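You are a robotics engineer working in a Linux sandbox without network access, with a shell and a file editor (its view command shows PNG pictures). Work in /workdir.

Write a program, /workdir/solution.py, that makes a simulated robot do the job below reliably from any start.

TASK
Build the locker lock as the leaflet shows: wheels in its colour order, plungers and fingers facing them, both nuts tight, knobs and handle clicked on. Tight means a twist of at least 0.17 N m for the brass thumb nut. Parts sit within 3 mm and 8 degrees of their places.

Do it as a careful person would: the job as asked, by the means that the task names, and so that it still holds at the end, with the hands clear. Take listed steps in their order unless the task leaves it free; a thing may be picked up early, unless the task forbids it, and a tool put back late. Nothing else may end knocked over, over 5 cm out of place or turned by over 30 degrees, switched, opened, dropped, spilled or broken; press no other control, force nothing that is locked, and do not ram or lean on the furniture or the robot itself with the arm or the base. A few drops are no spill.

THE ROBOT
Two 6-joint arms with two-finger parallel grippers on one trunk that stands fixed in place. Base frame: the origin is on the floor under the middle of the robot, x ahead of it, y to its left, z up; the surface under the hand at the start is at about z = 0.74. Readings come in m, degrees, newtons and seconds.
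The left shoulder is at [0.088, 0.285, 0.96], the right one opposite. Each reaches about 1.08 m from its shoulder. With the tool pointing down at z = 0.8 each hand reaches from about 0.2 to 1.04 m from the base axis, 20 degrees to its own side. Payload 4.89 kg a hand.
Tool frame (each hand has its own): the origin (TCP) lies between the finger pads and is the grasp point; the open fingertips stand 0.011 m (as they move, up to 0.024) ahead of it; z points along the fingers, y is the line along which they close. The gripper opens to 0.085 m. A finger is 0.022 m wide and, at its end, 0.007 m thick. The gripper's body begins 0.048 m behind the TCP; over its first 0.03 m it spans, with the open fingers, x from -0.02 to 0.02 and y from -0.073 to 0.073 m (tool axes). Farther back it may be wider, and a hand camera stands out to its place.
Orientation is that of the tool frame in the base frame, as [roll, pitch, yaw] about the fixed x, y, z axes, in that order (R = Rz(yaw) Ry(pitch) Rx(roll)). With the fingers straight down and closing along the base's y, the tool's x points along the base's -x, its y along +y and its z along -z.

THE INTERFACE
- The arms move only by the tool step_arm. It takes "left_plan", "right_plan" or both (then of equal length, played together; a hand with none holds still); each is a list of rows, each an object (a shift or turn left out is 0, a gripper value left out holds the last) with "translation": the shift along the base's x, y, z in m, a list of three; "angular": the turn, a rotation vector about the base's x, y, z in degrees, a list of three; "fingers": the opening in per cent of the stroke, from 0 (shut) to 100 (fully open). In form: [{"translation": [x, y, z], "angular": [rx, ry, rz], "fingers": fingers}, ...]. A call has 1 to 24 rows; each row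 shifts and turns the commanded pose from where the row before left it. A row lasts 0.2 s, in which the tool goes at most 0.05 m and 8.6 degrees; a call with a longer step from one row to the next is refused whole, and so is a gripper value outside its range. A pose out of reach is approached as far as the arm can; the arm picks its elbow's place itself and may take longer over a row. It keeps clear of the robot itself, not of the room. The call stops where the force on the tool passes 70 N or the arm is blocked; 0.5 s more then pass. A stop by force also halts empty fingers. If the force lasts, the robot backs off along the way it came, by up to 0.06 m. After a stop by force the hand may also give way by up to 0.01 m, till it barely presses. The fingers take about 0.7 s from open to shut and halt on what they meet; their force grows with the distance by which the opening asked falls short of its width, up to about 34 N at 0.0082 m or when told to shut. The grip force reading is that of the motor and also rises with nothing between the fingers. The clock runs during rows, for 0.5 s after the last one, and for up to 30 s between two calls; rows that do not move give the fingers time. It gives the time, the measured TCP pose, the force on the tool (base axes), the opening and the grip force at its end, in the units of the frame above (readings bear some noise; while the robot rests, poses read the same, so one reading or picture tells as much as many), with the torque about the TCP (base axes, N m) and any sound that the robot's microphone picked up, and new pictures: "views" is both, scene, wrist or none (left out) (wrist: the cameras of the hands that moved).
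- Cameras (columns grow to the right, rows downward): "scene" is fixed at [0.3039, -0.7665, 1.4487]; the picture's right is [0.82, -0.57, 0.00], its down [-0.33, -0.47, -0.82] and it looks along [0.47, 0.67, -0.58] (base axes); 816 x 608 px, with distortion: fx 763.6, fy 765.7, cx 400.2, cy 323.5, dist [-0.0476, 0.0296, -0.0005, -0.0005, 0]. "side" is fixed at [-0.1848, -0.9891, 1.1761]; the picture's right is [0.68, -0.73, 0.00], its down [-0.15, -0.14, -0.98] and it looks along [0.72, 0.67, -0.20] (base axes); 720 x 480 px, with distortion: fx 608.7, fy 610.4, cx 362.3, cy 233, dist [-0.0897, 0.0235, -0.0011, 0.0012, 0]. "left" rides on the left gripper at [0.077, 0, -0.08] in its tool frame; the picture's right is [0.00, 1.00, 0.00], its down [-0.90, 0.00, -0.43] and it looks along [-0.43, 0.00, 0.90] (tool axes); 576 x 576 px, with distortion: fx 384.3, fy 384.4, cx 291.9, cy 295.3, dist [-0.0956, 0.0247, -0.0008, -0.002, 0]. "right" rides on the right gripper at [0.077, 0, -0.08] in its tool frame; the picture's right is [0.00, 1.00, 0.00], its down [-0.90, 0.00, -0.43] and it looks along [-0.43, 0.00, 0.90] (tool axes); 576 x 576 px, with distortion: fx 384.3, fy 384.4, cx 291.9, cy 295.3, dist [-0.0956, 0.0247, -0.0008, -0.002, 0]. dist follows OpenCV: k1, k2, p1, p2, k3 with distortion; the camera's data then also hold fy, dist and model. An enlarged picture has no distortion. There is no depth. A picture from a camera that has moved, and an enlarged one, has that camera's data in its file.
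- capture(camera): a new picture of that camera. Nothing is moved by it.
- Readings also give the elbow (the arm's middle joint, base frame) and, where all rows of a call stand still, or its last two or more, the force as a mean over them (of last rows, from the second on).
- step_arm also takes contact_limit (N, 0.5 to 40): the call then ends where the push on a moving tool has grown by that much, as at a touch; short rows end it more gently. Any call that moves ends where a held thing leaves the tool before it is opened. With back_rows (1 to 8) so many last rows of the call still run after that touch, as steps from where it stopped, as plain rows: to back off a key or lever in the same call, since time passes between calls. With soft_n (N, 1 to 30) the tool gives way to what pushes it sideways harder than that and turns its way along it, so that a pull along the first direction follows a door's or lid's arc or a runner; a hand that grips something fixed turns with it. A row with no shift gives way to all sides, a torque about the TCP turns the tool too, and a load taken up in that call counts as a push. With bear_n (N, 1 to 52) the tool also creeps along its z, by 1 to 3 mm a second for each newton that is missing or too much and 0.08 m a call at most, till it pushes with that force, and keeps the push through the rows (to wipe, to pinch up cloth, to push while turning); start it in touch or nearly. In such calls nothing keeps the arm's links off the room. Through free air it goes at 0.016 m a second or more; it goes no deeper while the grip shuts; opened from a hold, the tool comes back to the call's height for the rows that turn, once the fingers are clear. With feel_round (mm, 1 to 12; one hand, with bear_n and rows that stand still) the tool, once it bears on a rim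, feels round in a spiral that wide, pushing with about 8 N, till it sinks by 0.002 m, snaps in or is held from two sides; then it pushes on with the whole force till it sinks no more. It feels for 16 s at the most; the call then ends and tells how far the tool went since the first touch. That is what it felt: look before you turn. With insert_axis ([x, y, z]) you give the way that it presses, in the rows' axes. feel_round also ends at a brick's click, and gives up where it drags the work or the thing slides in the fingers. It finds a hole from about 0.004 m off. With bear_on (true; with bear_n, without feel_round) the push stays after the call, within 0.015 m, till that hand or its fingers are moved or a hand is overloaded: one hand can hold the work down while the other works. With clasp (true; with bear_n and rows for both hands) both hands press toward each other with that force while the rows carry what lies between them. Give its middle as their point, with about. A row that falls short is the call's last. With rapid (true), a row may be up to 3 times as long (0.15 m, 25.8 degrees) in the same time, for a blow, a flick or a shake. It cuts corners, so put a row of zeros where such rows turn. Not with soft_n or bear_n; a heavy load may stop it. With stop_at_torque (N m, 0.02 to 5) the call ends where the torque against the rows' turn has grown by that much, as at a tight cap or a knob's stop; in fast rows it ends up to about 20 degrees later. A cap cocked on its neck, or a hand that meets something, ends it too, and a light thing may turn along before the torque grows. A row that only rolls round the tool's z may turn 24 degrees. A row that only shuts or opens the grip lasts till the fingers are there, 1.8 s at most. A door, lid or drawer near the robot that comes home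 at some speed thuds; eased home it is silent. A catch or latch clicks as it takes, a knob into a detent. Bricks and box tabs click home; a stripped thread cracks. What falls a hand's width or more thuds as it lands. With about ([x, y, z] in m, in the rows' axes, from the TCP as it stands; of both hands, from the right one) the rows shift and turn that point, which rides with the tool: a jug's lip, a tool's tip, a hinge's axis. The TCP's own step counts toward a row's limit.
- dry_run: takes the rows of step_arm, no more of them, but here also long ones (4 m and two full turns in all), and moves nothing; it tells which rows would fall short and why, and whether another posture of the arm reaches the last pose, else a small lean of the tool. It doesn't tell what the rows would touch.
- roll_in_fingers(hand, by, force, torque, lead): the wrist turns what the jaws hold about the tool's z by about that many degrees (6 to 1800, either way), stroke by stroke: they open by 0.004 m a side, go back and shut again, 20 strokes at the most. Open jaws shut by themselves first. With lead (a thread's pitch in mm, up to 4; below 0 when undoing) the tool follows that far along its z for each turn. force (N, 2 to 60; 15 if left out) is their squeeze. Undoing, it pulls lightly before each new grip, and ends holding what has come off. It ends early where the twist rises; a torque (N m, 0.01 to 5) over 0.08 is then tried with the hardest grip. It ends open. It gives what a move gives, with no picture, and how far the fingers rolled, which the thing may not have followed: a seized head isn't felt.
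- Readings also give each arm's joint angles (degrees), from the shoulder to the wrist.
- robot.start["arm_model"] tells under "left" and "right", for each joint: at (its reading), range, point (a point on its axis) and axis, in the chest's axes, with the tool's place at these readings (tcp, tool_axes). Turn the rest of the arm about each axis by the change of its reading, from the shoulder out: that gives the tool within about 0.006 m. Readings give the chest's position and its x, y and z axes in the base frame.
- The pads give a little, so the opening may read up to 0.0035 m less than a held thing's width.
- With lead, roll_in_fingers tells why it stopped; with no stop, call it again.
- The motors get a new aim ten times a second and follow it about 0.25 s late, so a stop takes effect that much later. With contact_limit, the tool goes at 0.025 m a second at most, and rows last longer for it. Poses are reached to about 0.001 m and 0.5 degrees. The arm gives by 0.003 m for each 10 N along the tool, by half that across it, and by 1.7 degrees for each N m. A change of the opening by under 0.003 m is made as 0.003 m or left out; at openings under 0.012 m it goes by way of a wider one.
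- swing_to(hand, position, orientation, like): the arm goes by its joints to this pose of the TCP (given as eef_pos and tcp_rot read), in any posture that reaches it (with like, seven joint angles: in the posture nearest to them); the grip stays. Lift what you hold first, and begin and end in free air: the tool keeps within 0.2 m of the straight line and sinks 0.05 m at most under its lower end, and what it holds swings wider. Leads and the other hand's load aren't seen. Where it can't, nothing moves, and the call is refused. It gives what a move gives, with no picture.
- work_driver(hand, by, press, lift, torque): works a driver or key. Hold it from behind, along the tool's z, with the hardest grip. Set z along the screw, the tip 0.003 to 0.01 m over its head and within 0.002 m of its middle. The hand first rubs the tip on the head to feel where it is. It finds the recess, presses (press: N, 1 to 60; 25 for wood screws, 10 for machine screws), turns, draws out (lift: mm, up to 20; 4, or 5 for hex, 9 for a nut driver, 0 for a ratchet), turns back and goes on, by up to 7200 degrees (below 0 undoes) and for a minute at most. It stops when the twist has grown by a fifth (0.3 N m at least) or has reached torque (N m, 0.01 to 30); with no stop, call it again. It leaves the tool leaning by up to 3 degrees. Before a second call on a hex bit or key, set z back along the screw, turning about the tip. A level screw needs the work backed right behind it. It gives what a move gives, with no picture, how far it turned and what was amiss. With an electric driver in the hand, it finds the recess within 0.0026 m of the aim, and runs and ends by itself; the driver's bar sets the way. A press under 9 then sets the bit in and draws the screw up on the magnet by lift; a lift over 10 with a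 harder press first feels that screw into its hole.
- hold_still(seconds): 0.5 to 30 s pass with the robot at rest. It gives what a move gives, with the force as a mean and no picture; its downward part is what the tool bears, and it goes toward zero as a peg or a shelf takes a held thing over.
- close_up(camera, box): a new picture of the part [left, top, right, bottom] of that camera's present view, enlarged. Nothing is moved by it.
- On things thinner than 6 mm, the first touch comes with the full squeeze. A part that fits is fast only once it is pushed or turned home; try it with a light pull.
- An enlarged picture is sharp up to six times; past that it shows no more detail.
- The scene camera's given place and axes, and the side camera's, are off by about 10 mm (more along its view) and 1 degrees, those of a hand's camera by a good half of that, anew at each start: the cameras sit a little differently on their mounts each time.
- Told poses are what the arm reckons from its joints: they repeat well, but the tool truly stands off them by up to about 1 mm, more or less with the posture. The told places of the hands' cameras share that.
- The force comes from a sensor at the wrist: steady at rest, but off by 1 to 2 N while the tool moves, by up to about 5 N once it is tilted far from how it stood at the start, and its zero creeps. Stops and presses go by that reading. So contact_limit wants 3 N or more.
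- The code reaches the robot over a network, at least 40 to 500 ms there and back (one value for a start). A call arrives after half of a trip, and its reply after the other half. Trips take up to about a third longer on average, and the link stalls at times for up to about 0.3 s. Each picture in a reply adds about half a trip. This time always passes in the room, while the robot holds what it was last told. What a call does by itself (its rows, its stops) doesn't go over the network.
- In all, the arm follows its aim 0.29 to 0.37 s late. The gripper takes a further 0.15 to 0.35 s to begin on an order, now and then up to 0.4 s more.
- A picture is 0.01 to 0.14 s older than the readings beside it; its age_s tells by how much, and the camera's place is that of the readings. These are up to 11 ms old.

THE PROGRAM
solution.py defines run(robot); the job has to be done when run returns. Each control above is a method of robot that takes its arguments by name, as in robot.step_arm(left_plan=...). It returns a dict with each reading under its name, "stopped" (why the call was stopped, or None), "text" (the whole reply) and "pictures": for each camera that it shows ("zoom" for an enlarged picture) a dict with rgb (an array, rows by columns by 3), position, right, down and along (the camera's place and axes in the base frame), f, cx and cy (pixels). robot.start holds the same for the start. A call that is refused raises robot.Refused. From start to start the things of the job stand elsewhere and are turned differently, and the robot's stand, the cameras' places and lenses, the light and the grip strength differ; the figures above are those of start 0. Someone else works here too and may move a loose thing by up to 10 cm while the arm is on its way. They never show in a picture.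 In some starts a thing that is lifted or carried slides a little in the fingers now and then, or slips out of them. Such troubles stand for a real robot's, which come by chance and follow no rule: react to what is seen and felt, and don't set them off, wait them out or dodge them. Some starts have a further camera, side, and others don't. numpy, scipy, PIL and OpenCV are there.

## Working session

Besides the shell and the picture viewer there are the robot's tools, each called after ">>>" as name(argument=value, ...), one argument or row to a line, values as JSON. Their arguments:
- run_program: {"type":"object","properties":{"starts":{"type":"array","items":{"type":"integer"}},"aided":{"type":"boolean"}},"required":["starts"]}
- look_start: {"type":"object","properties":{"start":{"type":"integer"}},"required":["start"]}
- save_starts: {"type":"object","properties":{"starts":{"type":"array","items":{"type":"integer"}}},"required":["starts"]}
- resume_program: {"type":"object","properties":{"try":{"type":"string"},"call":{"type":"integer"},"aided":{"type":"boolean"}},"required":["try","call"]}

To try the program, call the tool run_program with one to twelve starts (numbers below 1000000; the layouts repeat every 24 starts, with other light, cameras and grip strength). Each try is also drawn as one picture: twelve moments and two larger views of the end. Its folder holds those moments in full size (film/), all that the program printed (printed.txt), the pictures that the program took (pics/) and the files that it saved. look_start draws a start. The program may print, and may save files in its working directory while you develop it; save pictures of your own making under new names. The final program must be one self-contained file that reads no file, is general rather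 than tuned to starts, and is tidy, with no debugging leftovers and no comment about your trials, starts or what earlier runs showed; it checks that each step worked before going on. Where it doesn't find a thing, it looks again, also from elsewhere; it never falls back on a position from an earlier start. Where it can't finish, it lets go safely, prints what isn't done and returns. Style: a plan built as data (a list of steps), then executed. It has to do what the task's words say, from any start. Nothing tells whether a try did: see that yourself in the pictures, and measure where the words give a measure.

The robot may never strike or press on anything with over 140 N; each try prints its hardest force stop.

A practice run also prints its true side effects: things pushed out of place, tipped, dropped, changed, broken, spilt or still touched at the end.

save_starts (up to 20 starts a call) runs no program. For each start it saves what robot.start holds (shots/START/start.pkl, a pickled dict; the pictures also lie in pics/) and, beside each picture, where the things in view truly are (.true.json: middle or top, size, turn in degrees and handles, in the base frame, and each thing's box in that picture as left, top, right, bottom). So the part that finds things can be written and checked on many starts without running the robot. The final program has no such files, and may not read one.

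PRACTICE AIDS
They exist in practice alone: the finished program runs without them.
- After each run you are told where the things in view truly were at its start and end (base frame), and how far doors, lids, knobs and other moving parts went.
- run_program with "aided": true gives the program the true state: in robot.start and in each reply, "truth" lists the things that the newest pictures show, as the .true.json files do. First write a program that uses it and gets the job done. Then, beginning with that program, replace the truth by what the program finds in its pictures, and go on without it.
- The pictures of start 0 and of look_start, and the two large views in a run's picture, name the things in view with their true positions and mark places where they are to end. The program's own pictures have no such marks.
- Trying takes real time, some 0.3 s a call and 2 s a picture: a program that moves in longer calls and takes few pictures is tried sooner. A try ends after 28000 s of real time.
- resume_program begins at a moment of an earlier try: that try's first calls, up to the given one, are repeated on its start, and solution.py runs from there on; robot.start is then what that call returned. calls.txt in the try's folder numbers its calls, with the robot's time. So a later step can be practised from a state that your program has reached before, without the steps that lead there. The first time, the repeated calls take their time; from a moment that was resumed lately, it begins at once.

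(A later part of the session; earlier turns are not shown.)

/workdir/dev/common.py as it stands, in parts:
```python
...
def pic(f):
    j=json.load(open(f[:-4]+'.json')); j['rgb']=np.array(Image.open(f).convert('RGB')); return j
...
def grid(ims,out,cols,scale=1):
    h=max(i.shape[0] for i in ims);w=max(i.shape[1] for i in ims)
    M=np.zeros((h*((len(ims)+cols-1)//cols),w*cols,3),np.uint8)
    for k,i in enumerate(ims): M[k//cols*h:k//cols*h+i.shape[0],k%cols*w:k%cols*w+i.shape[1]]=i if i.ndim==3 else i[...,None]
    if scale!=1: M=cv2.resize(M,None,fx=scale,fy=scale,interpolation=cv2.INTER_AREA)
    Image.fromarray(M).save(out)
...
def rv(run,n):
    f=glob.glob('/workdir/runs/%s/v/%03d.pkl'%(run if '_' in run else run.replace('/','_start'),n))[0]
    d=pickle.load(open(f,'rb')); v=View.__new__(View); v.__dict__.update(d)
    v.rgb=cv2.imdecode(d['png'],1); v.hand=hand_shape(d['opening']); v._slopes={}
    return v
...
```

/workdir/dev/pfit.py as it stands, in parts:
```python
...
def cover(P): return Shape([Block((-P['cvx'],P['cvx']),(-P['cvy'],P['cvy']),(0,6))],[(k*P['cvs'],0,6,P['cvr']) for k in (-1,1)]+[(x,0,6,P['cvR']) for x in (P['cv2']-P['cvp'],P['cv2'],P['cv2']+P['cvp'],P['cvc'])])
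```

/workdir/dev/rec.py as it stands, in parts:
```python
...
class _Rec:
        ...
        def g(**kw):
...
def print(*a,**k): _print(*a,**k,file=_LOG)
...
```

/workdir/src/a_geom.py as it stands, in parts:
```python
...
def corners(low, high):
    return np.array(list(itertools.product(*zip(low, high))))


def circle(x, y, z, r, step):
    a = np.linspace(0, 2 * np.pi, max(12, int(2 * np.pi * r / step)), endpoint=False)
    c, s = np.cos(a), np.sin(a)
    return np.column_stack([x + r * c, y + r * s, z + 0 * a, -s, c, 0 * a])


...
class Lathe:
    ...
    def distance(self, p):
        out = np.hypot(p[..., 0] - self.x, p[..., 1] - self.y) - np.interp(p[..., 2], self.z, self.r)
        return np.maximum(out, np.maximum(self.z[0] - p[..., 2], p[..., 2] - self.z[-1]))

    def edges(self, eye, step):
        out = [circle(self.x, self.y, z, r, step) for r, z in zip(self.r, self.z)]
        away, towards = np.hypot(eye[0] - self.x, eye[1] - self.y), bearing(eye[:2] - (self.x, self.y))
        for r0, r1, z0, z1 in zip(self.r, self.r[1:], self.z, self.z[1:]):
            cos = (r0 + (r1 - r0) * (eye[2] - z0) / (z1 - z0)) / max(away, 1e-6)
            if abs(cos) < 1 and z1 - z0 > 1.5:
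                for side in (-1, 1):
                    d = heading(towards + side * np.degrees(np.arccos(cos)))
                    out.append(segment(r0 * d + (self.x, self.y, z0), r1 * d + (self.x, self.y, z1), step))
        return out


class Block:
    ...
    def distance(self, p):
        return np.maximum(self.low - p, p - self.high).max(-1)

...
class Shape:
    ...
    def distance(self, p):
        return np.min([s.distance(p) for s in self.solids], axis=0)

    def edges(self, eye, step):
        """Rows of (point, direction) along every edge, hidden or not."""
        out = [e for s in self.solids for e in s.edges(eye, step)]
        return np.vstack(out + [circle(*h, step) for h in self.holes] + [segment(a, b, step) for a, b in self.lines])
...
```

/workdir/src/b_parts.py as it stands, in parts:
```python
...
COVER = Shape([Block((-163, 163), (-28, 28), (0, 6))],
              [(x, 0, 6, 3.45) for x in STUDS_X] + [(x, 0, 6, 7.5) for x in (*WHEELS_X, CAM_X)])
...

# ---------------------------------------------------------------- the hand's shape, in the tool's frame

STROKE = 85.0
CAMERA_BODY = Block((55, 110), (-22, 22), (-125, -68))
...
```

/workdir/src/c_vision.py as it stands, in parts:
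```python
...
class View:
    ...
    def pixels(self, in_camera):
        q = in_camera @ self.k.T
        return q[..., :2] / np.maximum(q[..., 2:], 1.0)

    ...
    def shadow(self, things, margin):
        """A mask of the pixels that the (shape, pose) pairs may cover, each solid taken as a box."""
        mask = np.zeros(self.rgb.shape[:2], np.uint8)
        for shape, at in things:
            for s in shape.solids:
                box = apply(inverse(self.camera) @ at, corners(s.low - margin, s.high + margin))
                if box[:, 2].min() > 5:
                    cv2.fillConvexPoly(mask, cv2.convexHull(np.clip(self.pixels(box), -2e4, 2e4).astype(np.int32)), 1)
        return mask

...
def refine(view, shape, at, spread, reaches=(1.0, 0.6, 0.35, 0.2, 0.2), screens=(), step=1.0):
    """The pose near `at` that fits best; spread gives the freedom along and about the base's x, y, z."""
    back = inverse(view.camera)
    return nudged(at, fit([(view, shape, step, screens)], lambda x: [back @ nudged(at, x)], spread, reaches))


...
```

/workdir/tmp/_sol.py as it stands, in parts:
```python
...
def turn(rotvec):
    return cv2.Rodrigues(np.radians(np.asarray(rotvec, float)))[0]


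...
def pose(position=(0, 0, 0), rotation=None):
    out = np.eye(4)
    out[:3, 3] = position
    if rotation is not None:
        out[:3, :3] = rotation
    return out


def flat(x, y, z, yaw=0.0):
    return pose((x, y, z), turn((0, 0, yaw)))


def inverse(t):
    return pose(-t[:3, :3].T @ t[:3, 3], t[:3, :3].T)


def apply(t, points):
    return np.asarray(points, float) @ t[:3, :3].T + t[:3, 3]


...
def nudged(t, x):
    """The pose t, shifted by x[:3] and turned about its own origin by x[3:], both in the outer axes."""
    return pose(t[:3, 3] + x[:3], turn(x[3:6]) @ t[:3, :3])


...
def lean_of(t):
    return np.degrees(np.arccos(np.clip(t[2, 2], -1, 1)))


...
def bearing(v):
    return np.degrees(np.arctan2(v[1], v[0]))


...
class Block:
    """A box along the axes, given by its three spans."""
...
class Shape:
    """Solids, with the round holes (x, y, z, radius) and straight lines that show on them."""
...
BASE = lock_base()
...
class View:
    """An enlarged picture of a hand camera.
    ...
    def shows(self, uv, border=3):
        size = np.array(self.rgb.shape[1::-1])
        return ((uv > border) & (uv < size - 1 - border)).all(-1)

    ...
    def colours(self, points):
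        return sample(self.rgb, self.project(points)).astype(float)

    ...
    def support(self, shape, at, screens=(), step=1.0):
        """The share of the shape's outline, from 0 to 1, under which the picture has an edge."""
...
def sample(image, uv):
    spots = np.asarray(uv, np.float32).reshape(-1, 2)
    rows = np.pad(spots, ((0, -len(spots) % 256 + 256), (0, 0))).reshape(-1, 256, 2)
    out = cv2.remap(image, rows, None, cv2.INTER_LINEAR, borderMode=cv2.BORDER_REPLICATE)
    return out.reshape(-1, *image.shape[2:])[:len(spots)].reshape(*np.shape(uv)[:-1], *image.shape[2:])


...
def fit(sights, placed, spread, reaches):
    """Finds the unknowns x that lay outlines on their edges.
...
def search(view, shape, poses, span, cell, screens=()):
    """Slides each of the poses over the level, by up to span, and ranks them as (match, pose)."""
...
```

View /workdir/tmp/m1.png

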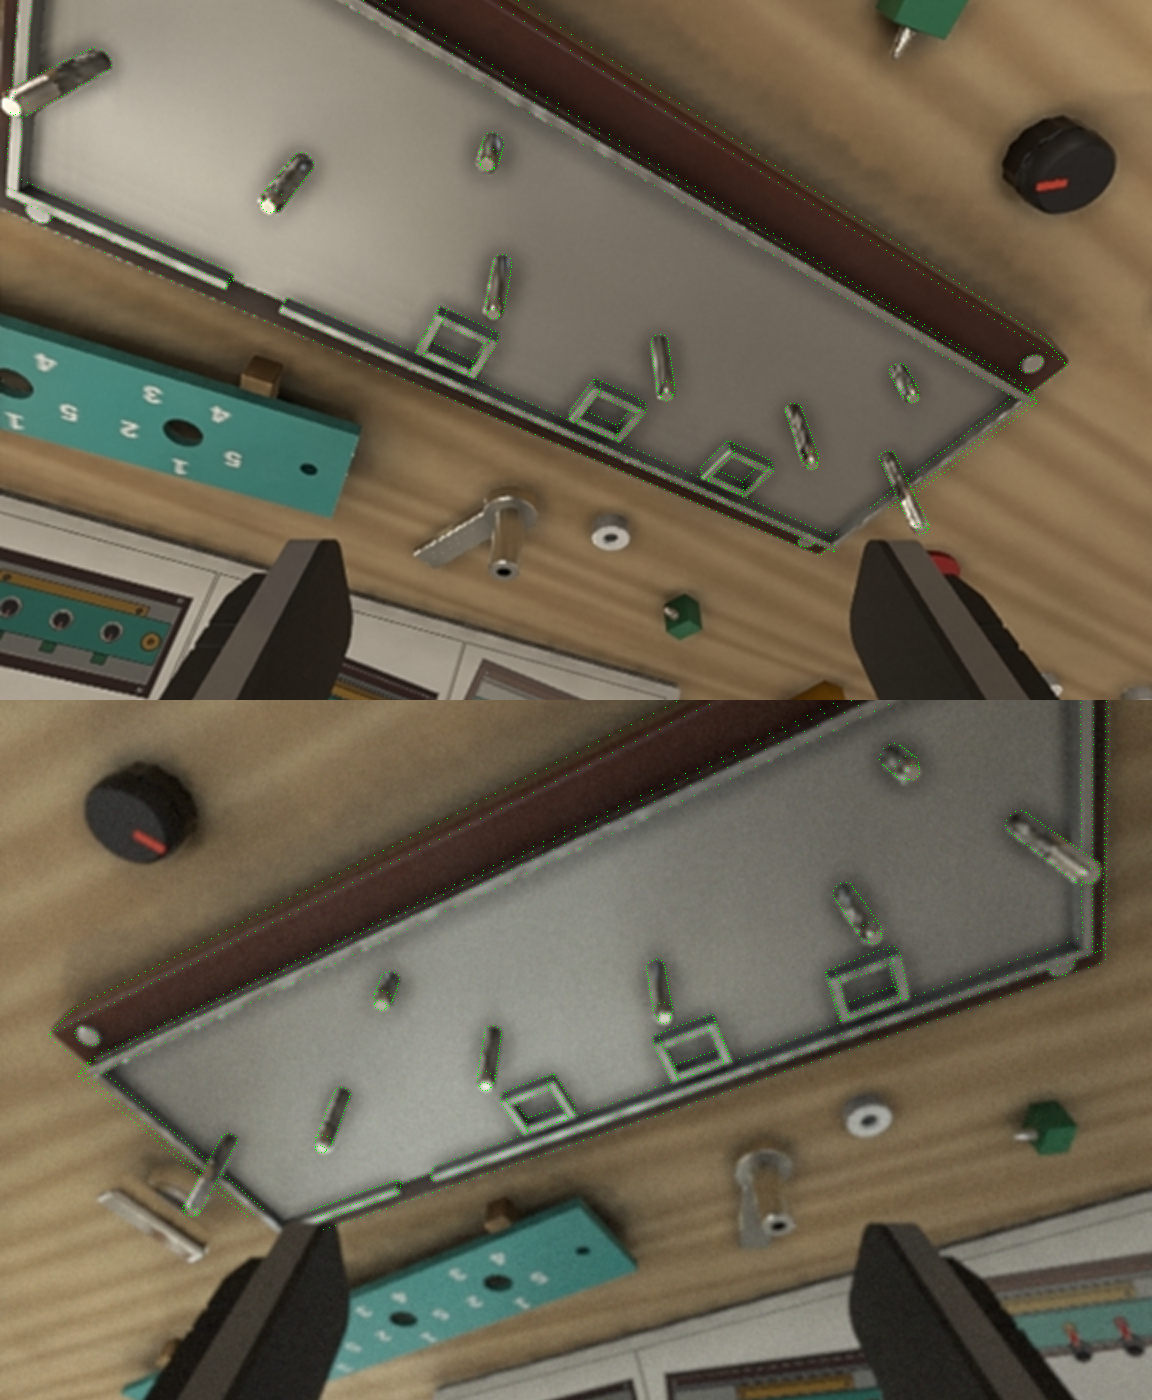

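```bash
cd /workdir/dev && cat > cal6.py <<'EOF'
from common import *
def cal(s):
    f='/workdir/tmp/cal6_%d.pkl'%s
    if not os.path.exists(f):
        v4=rv('006/%d'%s,4); out=[]
        B=search(v4,BASE,[flat(850,30,740,y) for y in np.arange(-120,-59,2.)],200,4.0)[0][1]
        for ns in ((4,5,6,7),(11,12,13,14)):
            vs=[rv('006/%d'%s,n) for n in ns]
            def placed(x): return [inverse(v.told@nudged(np.eye(4),x[:6]))@nudged(B,x[6:]) for v in vs]
            x=fit([(v,BASE,1.5,()) for v in vs],placed,[5,5,5,1,1,1,20,20,0,0.05,0.05,5],(8,8,6,6,4,4,3,3,2,2,1.5,1.5,1,1,.7,.7,.5,.5))
            out.append((nudged(np.eye(4),x[:6]),nudged(B,x[6:])))
        pickle.dump(out,open(f,'wb'))
    return pickle.load(open(f,'rb'))
def cv(s,n):
    v=rv('006/%d'%s,n); v.camera=v.told@cal(s)[n>7][0]; v.doubt=2.0; return v
EOF
cat > d4.py <<'EOF'
from cal6 import *
ims=[]
for s in (27,33,39,40):
  for n in (3,10):
    v=cv(s,n); B=cal(s)[0][1]
    T=B@pose((0,210,0),turn((58,0,0)))
    xs,ys=np.meshgrid(np.arange(-260,260,1.),np.arange(340,-30,-1.))
    im=v.colours(apply(T,np.dstack([xs,ys,0*xs]))).astype(np.uint8)
    im[(ys%100==0)&(xs%4==0)]=(255,0,0); im[(xs%100==0)&(ys%4==0)]=(255,0,0)
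    ims.append(im)
grid(ims,'/workdir/tmp/m1.png',2)
EOF
python3 d4.py
```

```text
(no output)
```

View /workdir/tmp/m1.png

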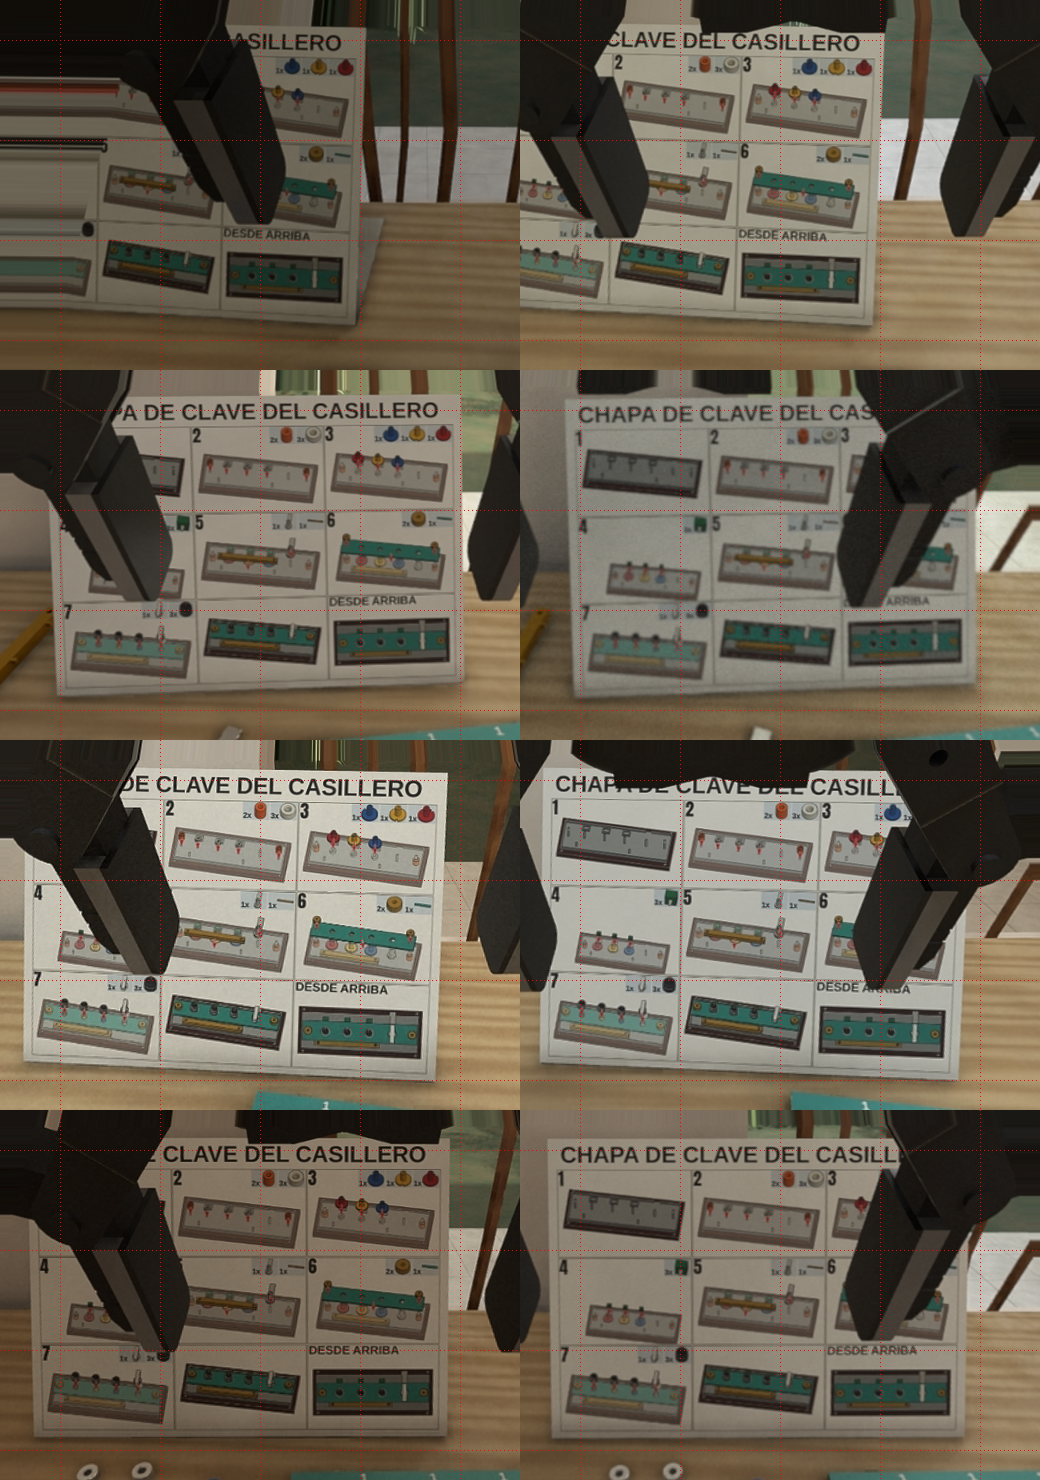

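```bash
cd /workdir/dev && cat > d4.py <<'EOF'
from cal6 import *
import time
ims=[]
LEAF=Shape([Block((-210,210),(0,297),(-0.2,0))],lines=[((x,6,0),(x,268,0)) for x in (-204,-68,68,204)]+[((-204,y,0),(204,y,0)) for y in (6,93.3,180.7,268)])
for s in (27,33,39,40):
  vs=[cv(s,n) for n in (3,10)]; B=cal(s)[0][1]
  t=time.time()
  rs=[search(v,LEAF,[B@flat(0,225,0,a)@pose((0,0,0),turn((60,0,0))) for a in range(-12,13,2)],150,3.0) for v in vs]
  print([(round(r[0][0],2),r[0][1][:3,3],round(r[3][0],2)) for r in rs],time.time()-t)
  T=max((r[0] for r in rs),key=lambda r:r[0])[1]
  for k in range(2):
    rs=[search(v,LEAF,[nudged(T,np.array([0,0,0,0,0,a])) for a in range(-6,7,2)],40,3.0) for v in vs]
    print([(round(r[0][0],2),r[0][1][:3,3],round(r[3][0],2)) for r in rs],time.time()-t)
    T=max((r[0] for r in rs),key=lambda r:r[0])[1]
  x=fit([(v,LEAF,2,()) for v in vs],lambda x:[inverse(v.camera)@nudged(T,x) for v in vs],[20,20,5,3,3,5],(8,8,6,6,4,4,3,2,2,1.5,1,1))
  T=nudged(T,x); print(s,T[:3,3],lean_of(T),bearing(T[:3,0]),[v.support(LEAF,T) for v in vs])
  for v in vs:
    xs,ys=np.meshgrid(np.arange(0,230,.5),np.arange(310,150,-.5))
    im=v.colours(apply(T,np.dstack([xs,ys,0*xs]))).astype(np.uint8)
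    im[(ys%20==0)&(xs%2==0)]=(255,0,0); im[(xs%20==0)&(ys%2==0)]=(255,0,0)
    ims.append(im)
grid(ims,'/workdir/tmp/m1.png',2)
EOF
python3 d4.py
```

```text
[(0.23, array([1088.3 ,  215.64,  740.39]), 0.2), (0.23, array([1109.3 ,  209.64,  740.39]), 0.21)] 0.5988459587097168
[(0.28, array([1091.3 ,  239.64,  740.39]), 0.26), (0.37, array([1094.3 ,  230.64,  740.39]), 0.27)] 0.8902769088745117
[(0.31, array([1097.3 ,  239.64,  740.39]), 0.25), (0.38, array([1094.3 ,  236.64,  740.39]), 0.32)] 1.1570804119110107
27 [1090.35  244.37  745.96] 59.034518177038386 -93.92800093863904 [0.799963416618287, 0.897996775802042]
[(0.26, array([1075.49,   29.61,  740.47]), 0.24), (0.32, array([1084.49,   35.61,  740.47]), 0.29)] 0.513808012008667
[(0.31, array([1087.49,   32.61,  740.47]), 0.25), (0.35, array([1084.49,   35.61,  740.47]), 0.29)] 0.7890725135803223
[(0.31, array([1087.49,   32.61,  740.47]), 0.27), (0.37, array([1084.49,   32.61,  740.47]), 0.3)] 1.0489246845245361
33 [1083.37   29.02  745.24] 60.379836172470306 -87.91958077875955 [0.8225818109228024, 0.7763694998760811]
[(0.33, array([1080.45,   59.  ,  740.29]), 0.3), (0.27, array([1071.45,   53.  ,  740.29]), 0.24)] 0.5284397602081299
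[(0.38, array([1074.45,   62.  ,  740.29]), 0.33), (0.3, array([1071.45,   62.  ,  740.29]), 0.21)] 0.7855219841003418
[(0.39, array([1071.45,   62.  ,  740.29]), 0.31), (0.31, array([1077.45,   62.  ,  740.29]), 0.26)] 1.0414538383483887
39 [1067.56   64.96  744.79] 60.584497229488285 -93.2977030107172 [0.9187838734237916, 0.9168518732234274]
[(0.32, array([1078.27,   41.85,  740.23]), 0.29), (0.33, array([1081.27,   47.85,  740.23]), 0.27)] 0.5587141513824463
[(0.35, array([1078.27,   50.85,  740.23]), 0.32), (0.33, array([1087.27,   50.85,  740.23]), 0.3)] 0.8135950565338135
[(0.33, array([1081.27,   47.85,  740.23]), 0.3), (0.32, array([1075.27,   53.85,  740.23]), 0.3)] 1.0653772354125977
40 [1073.41   50.15  744.57] 60.40267009908779 -89.49297815645215 [0.8745842467825992, 0.8721457188845299]
```

View /workdir/tmp/m1.png

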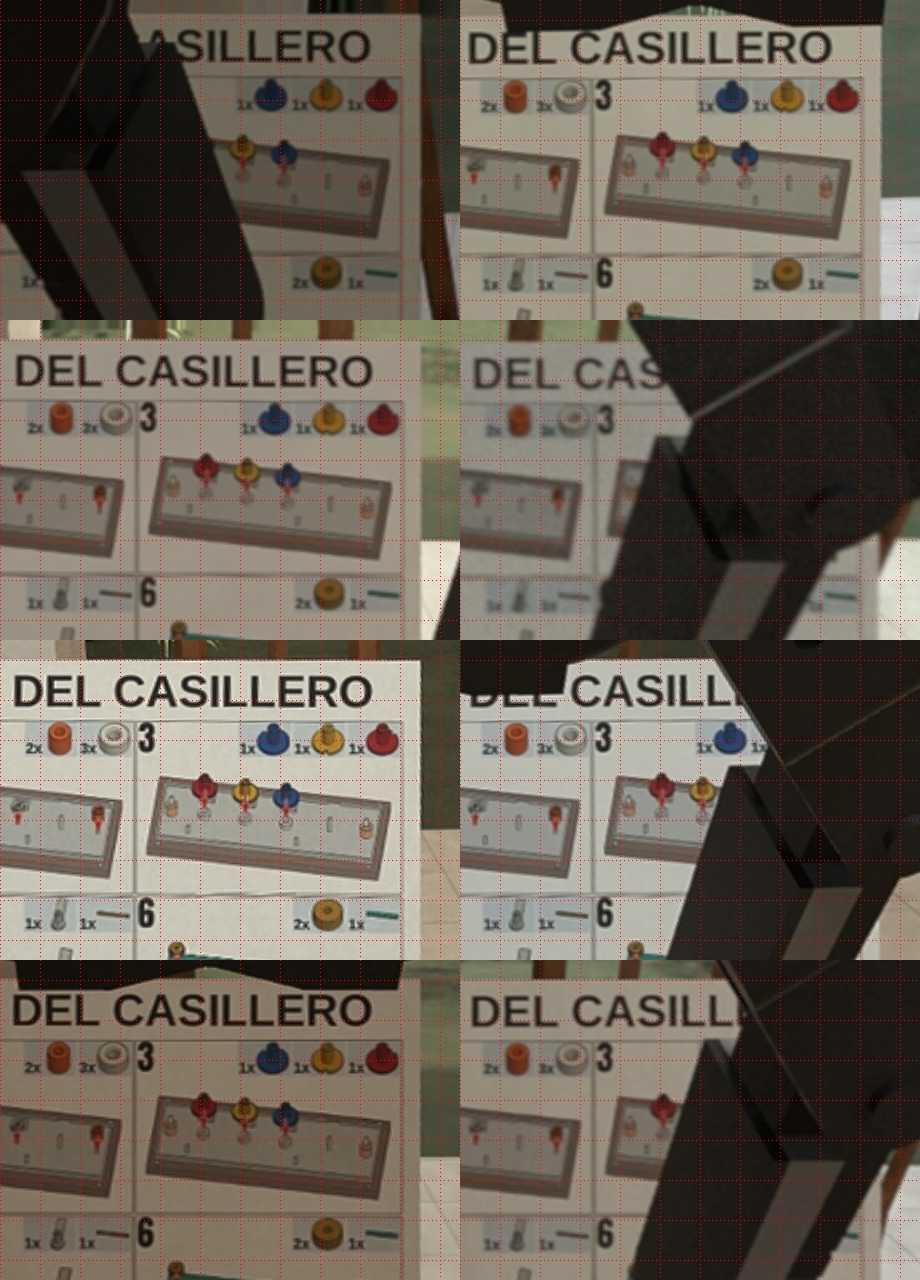

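```bash
cd /workdir/dev && cat > d5.py <<'EOF'
from common import *
ims=[]
for s in range(24):
    p=pic('/workdir/shots/%d/pics/000_scene.png'%s)
    K=np.array([[p['f'],0,p['cx']],[0,p.get('fy',p['f']),p['cy']],[0,0,1]])
    v=View(p); 
    ys,xs=np.meshgrid(np.arange(760,-660,-3.),np.arange(1320,440,-3.))
    P=np.dstack([xs,ys,0*xs+750]).reshape(-1,3)
    c=apply(inverse(v.camera),P)
    uv=cv2.projectPoints(c,np.zeros(3),np.zeros(3),K,np.array(p['dist']))[0].reshape(*xs.shape,2)
    im=sample(v.rgb,uv)*v.shows(uv)[...,None].astype(np.uint8)
    im=np.clip(im*(110/np.median(im[im>0])),0,255).astype(np.uint8)
    im[(ys%200<3)&(xs%9<3)]=(255,0,0); im[(xs%200<3)&(ys%9<3)]=(255,0,0)
    cv2.putText(im,str(s),(5,20),0,.7,(255,255,0),2)
    ims.append(im)
grid(ims,'/workdir/tmp/m1.png',4)
EOF
python3 d5.py
```

```text
(no output)
```

View /workdir/tmp/m1.png

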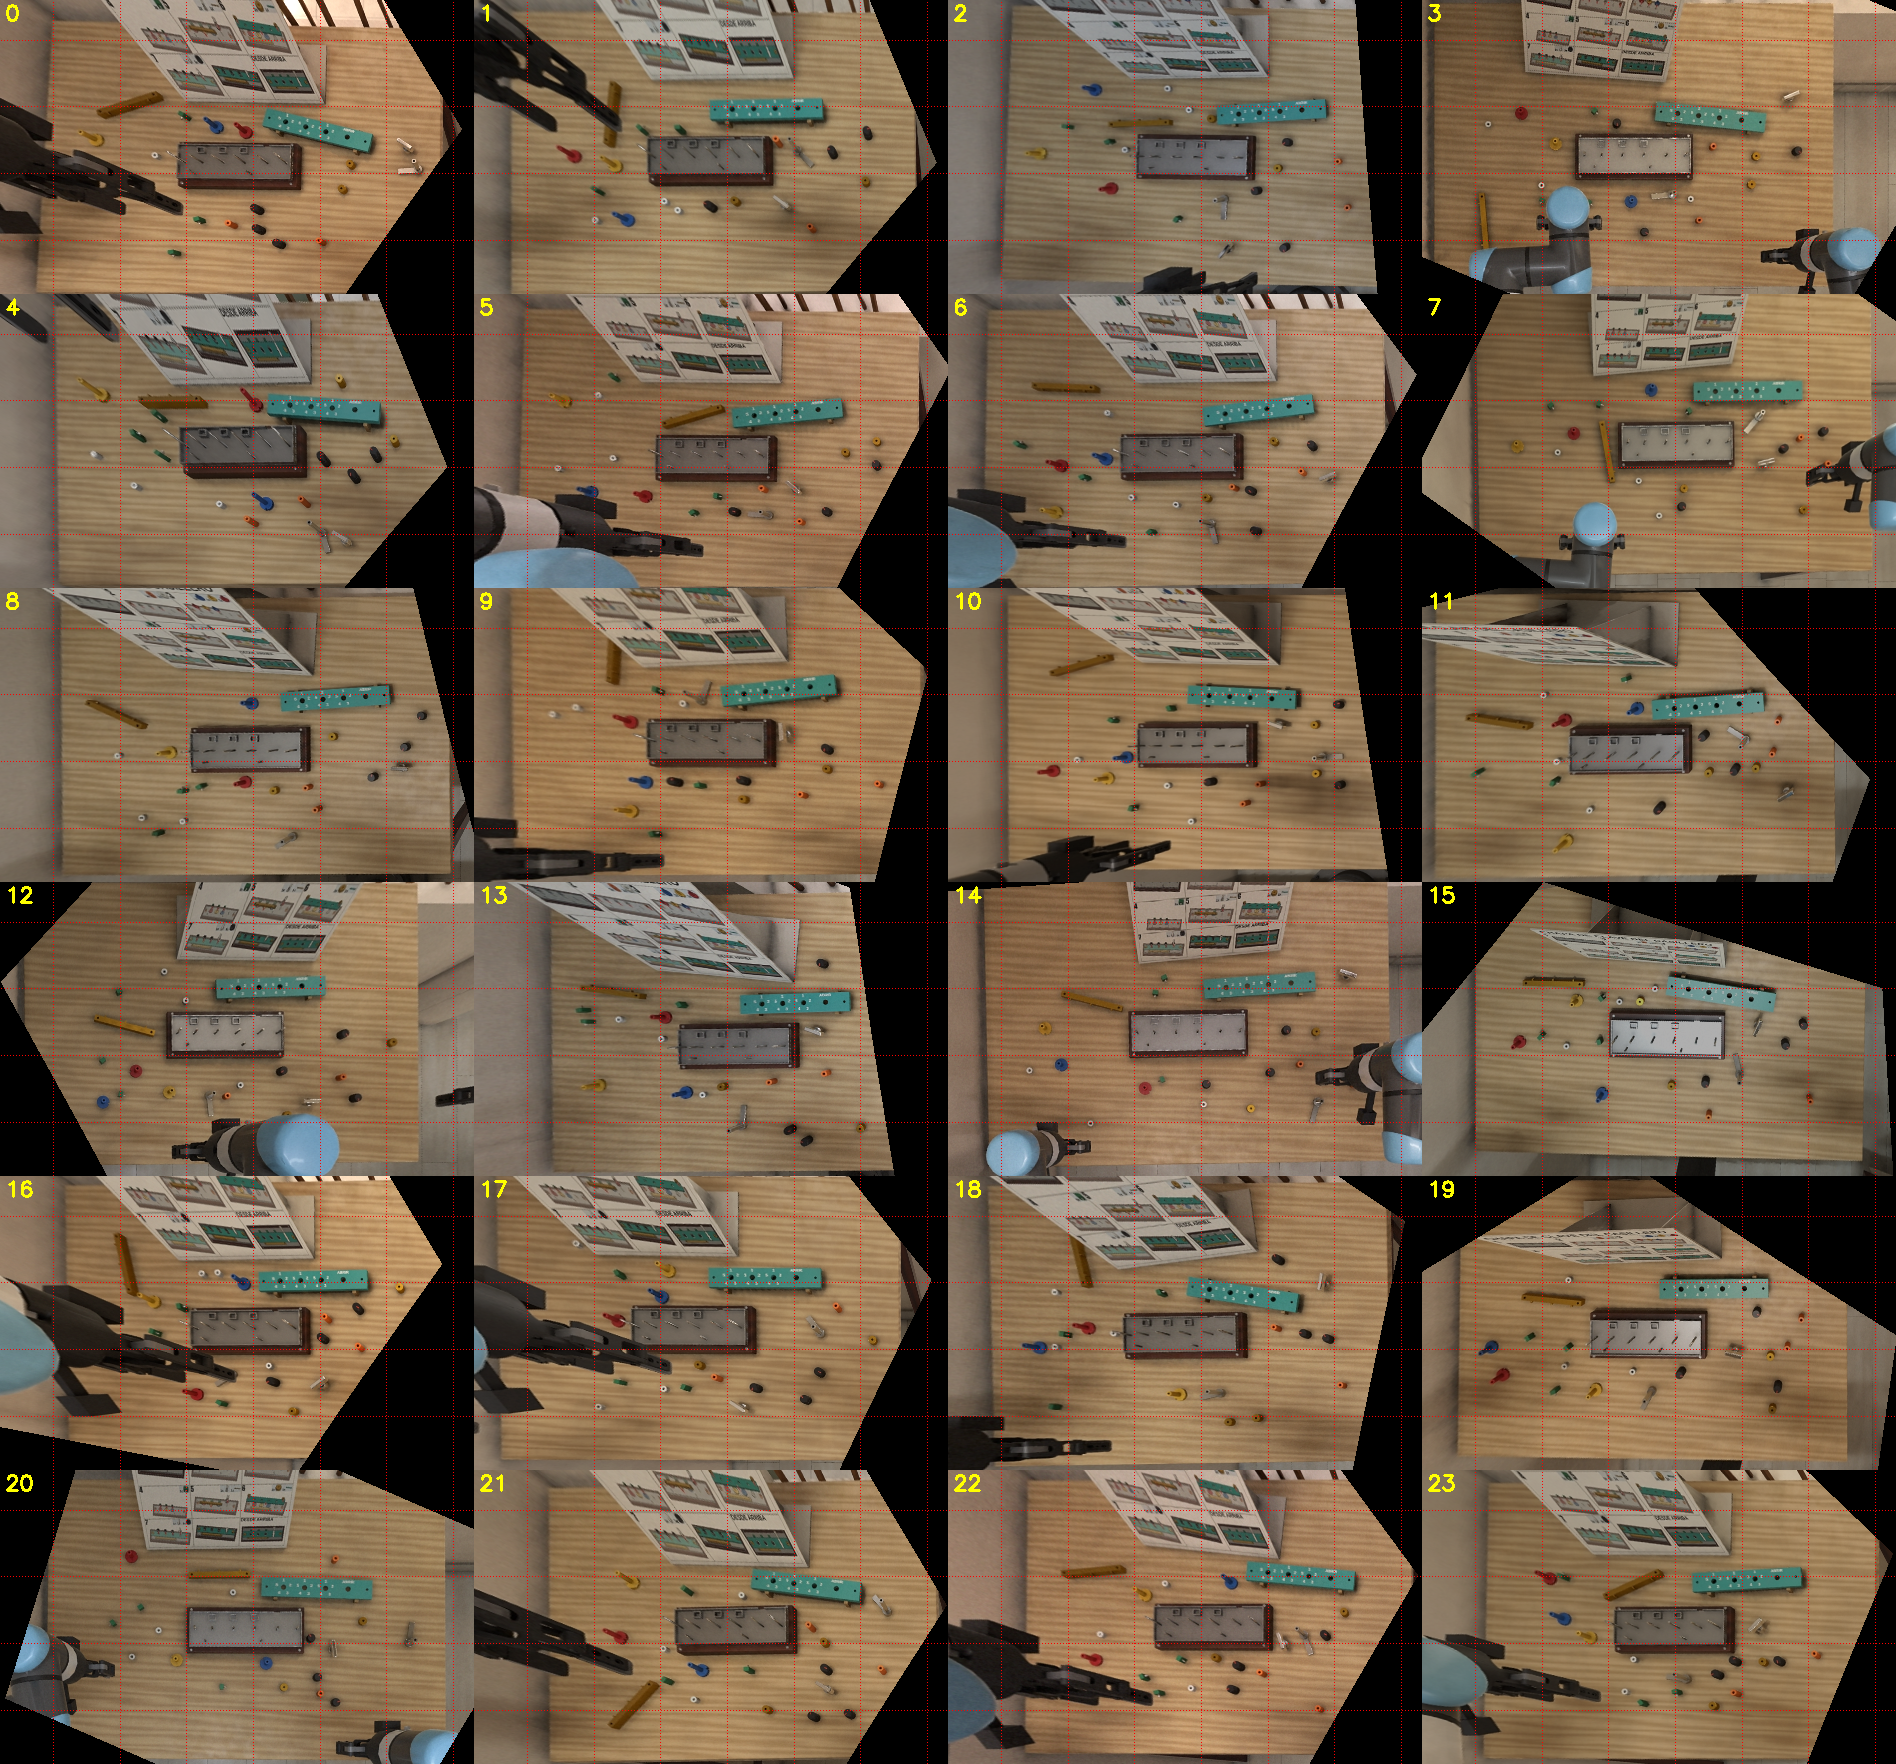

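```bash
cd /workdir && python3 - <<'EOF'
import re
p='src/a_geom.py'; s=open(p).read()
s=s.replace('''    def edges(self, eye, step):
        out = [circle(self.x''','''    def hull(self, margin=0.0):
        rings = zip(self.r + margin, self.z + np.linspace(-margin, margin, len(self.z)))
        return np.vstack([circle(self.x, self.y, z, r, r / 4)[:, :3] for r, z in rings])

    def edges(self, eye, step):
        out = [circle(self.x''')
s=s.replace('''    def edges(self, eye, step):
        ends = corners(self.low, self.high)''','''    def hull(self, margin=0.0):
        return corners(self.low - margin, self.high + margin)

    def edges(self, eye, step):
        ends = self.hull()''')
s=s.replace('''        return np.min([s.distance(p) for s in self.solids], axis=0)
''','''        return np.min([s.distance(p) for s in self.solids], axis=0)

    def hull(self, margin=0.0):
        return np.vstack([s.hull(margin) for s in self.solids])
''')
open(p,'w').write(s)
p='src/c_vision.py'; s=open(p).read()
s=s.replace('''pairs may cover, each solid taken as a box."""''','''pairs cover."""''')
s=s.replace('''                box = apply(inverse(self.camera) @ at, corners(s.low - margin, s.high + margin))
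                if box[:, 2].min() > 5:
                    cv2.fillConvexPoly(mask, cv2.convexHull(np.clip(self.pixels(box), -2e4, 2e4).astype(np.int32)), 1)''','''                hull = apply(inverse(self.camera) @ at, s.hull(margin))
                if hull[:, 2].max() > 5:
                    hull[:, 2] = np.maximum(hull[:, 2], 10)
                    cv2.fillConvexPoly(mask, cv2.convexHull(self.pixels(hull).astype(np.int32)), 1)''')
open(p,'w').write(s)
p='src/b_parts.py'; s=open(p).read()
s=s.replace('''

# ---------------------------------------------------------------- the hand's shape''','''
# The leaflet is drawn in the plane of its card: x to the right, y up the page.
LEAFLET = Shape([Block((-210, 210), (0, 299), (-0.2, 0))],
                lines=[((x, 9.5, 0), (x, 270.5, 0)) for x in (-201, -67, 67, 201)]
                + [((-201, y, 0), (201, y, 0)) for y in (9.5, 96.5, 183.5, 270.5)])
LEAFLET_STANCE = pose((0, 0, 4.5), turn((60, 0, 0)))
LEAFLET_FOOT = Shape([Block((-212, 212), (-3, 190), (0, 5))])
DRAWN_WHEELS = [(101.5, 236.5, 0), (122, 234, 0), (142.5, 231.5, 0)]  # in the third panel, over their pins


# ---------------------------------------------------------------- the hand's shape''')
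open(p,'w').write(s)
EOF
cd dev && cat > d6.py <<'EOF'
from cal6 import *
import time
def tones(rgb):
    l=np.log(np.asarray(rgb,np.float32)+6)
    return np.stack([l[...,0]-l[...,1],l[...,1]-l[...,2],l[...,1]],-1)
ims=[]
for s in (27,33):
  vs=[cv(s,n) for n in (3,10)]; B=cal(s)[0][1]
  T=B@flat(0,225,0)@LEAFLET_STANCE
  for span,turns in ((170,8),(40,6),(20,4)):
    T=max((search(v,LEAFLET,[nudged(T,np.array([0,0,0,0,0,a])) for a in range(-turns,turns+1,2)],span,3.0)[0] for v in vs),key=lambda r:r[0])[1]
  x=fit([(v,LEAFLET,2,()) for v in vs],lambda x:[inverse(v.camera)@nudged(T,x) for v in vs],[20,20,0,0,0,5],(6,4,4,3,2,2,1.5,1,1))
  T=nudged(T,x); print(s,T[:3,3],lean_of(T),bearing(T[:3,0]),[v.support(LEAFLET,T) for v in vs])
  C=search(vs[0],COVER,[flat(950,-150,754,y) for y in np.arange(-120,-59,2.)],200,3.0)[0][1]
  C=refine(vs[0],COVER,C,[5,5,0,0,0,3],(3,2,1,1))
  TAB=Shape([Block((-592,592),(-342,330),(-1,0))])
  for n in (1,2,3,4,8,9,10,11):
    v=cv(s,n)
    free=(v.shadow([(TAB,B)],0)>0)&(v.shadow([(v.hand,v.tool),(BASE,B),(COVER,C),(LEAFLET,T),(LEAFLET_FOOT,T@inverse(LEAFLET_STANCE))],3)==0)
    t=tones(cv2.GaussianBlur(v.rgb,(0,0),1.0))
    t[~free]=np.median(t[free],0)
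    bg=cv2.resize(ndimage.median_filter(cv2.resize(t,(72,72),interpolation=cv2.INTER_AREA),(13,13,1)),(576,576))
    a=np.linalg.norm((t-bg)/(0.09,0.12,0.6),axis=2)*free
    im=v.rgb.copy(); im[~free]//=2
    ims.append(im); g=np.clip(a*128,0,255).astype(np.uint8); g=np.dstack([g,g,g]); g[a>1]=(255,0,0); ims.append(g)
grid(ims,'/workdir/tmp/m1.png',8,.42)
EOF
python3 d6.py
```

```text
27 [1091.48  243.34  744.89] 60.09974905421123 -94.06823696650716 [0.9377978894977501, 0.9459949997933879]
33 [1083.41   29.53  744.97] 60.12089563192159 -87.8304385869963 [0.9350798540603734, 0.8461044093806529]
```

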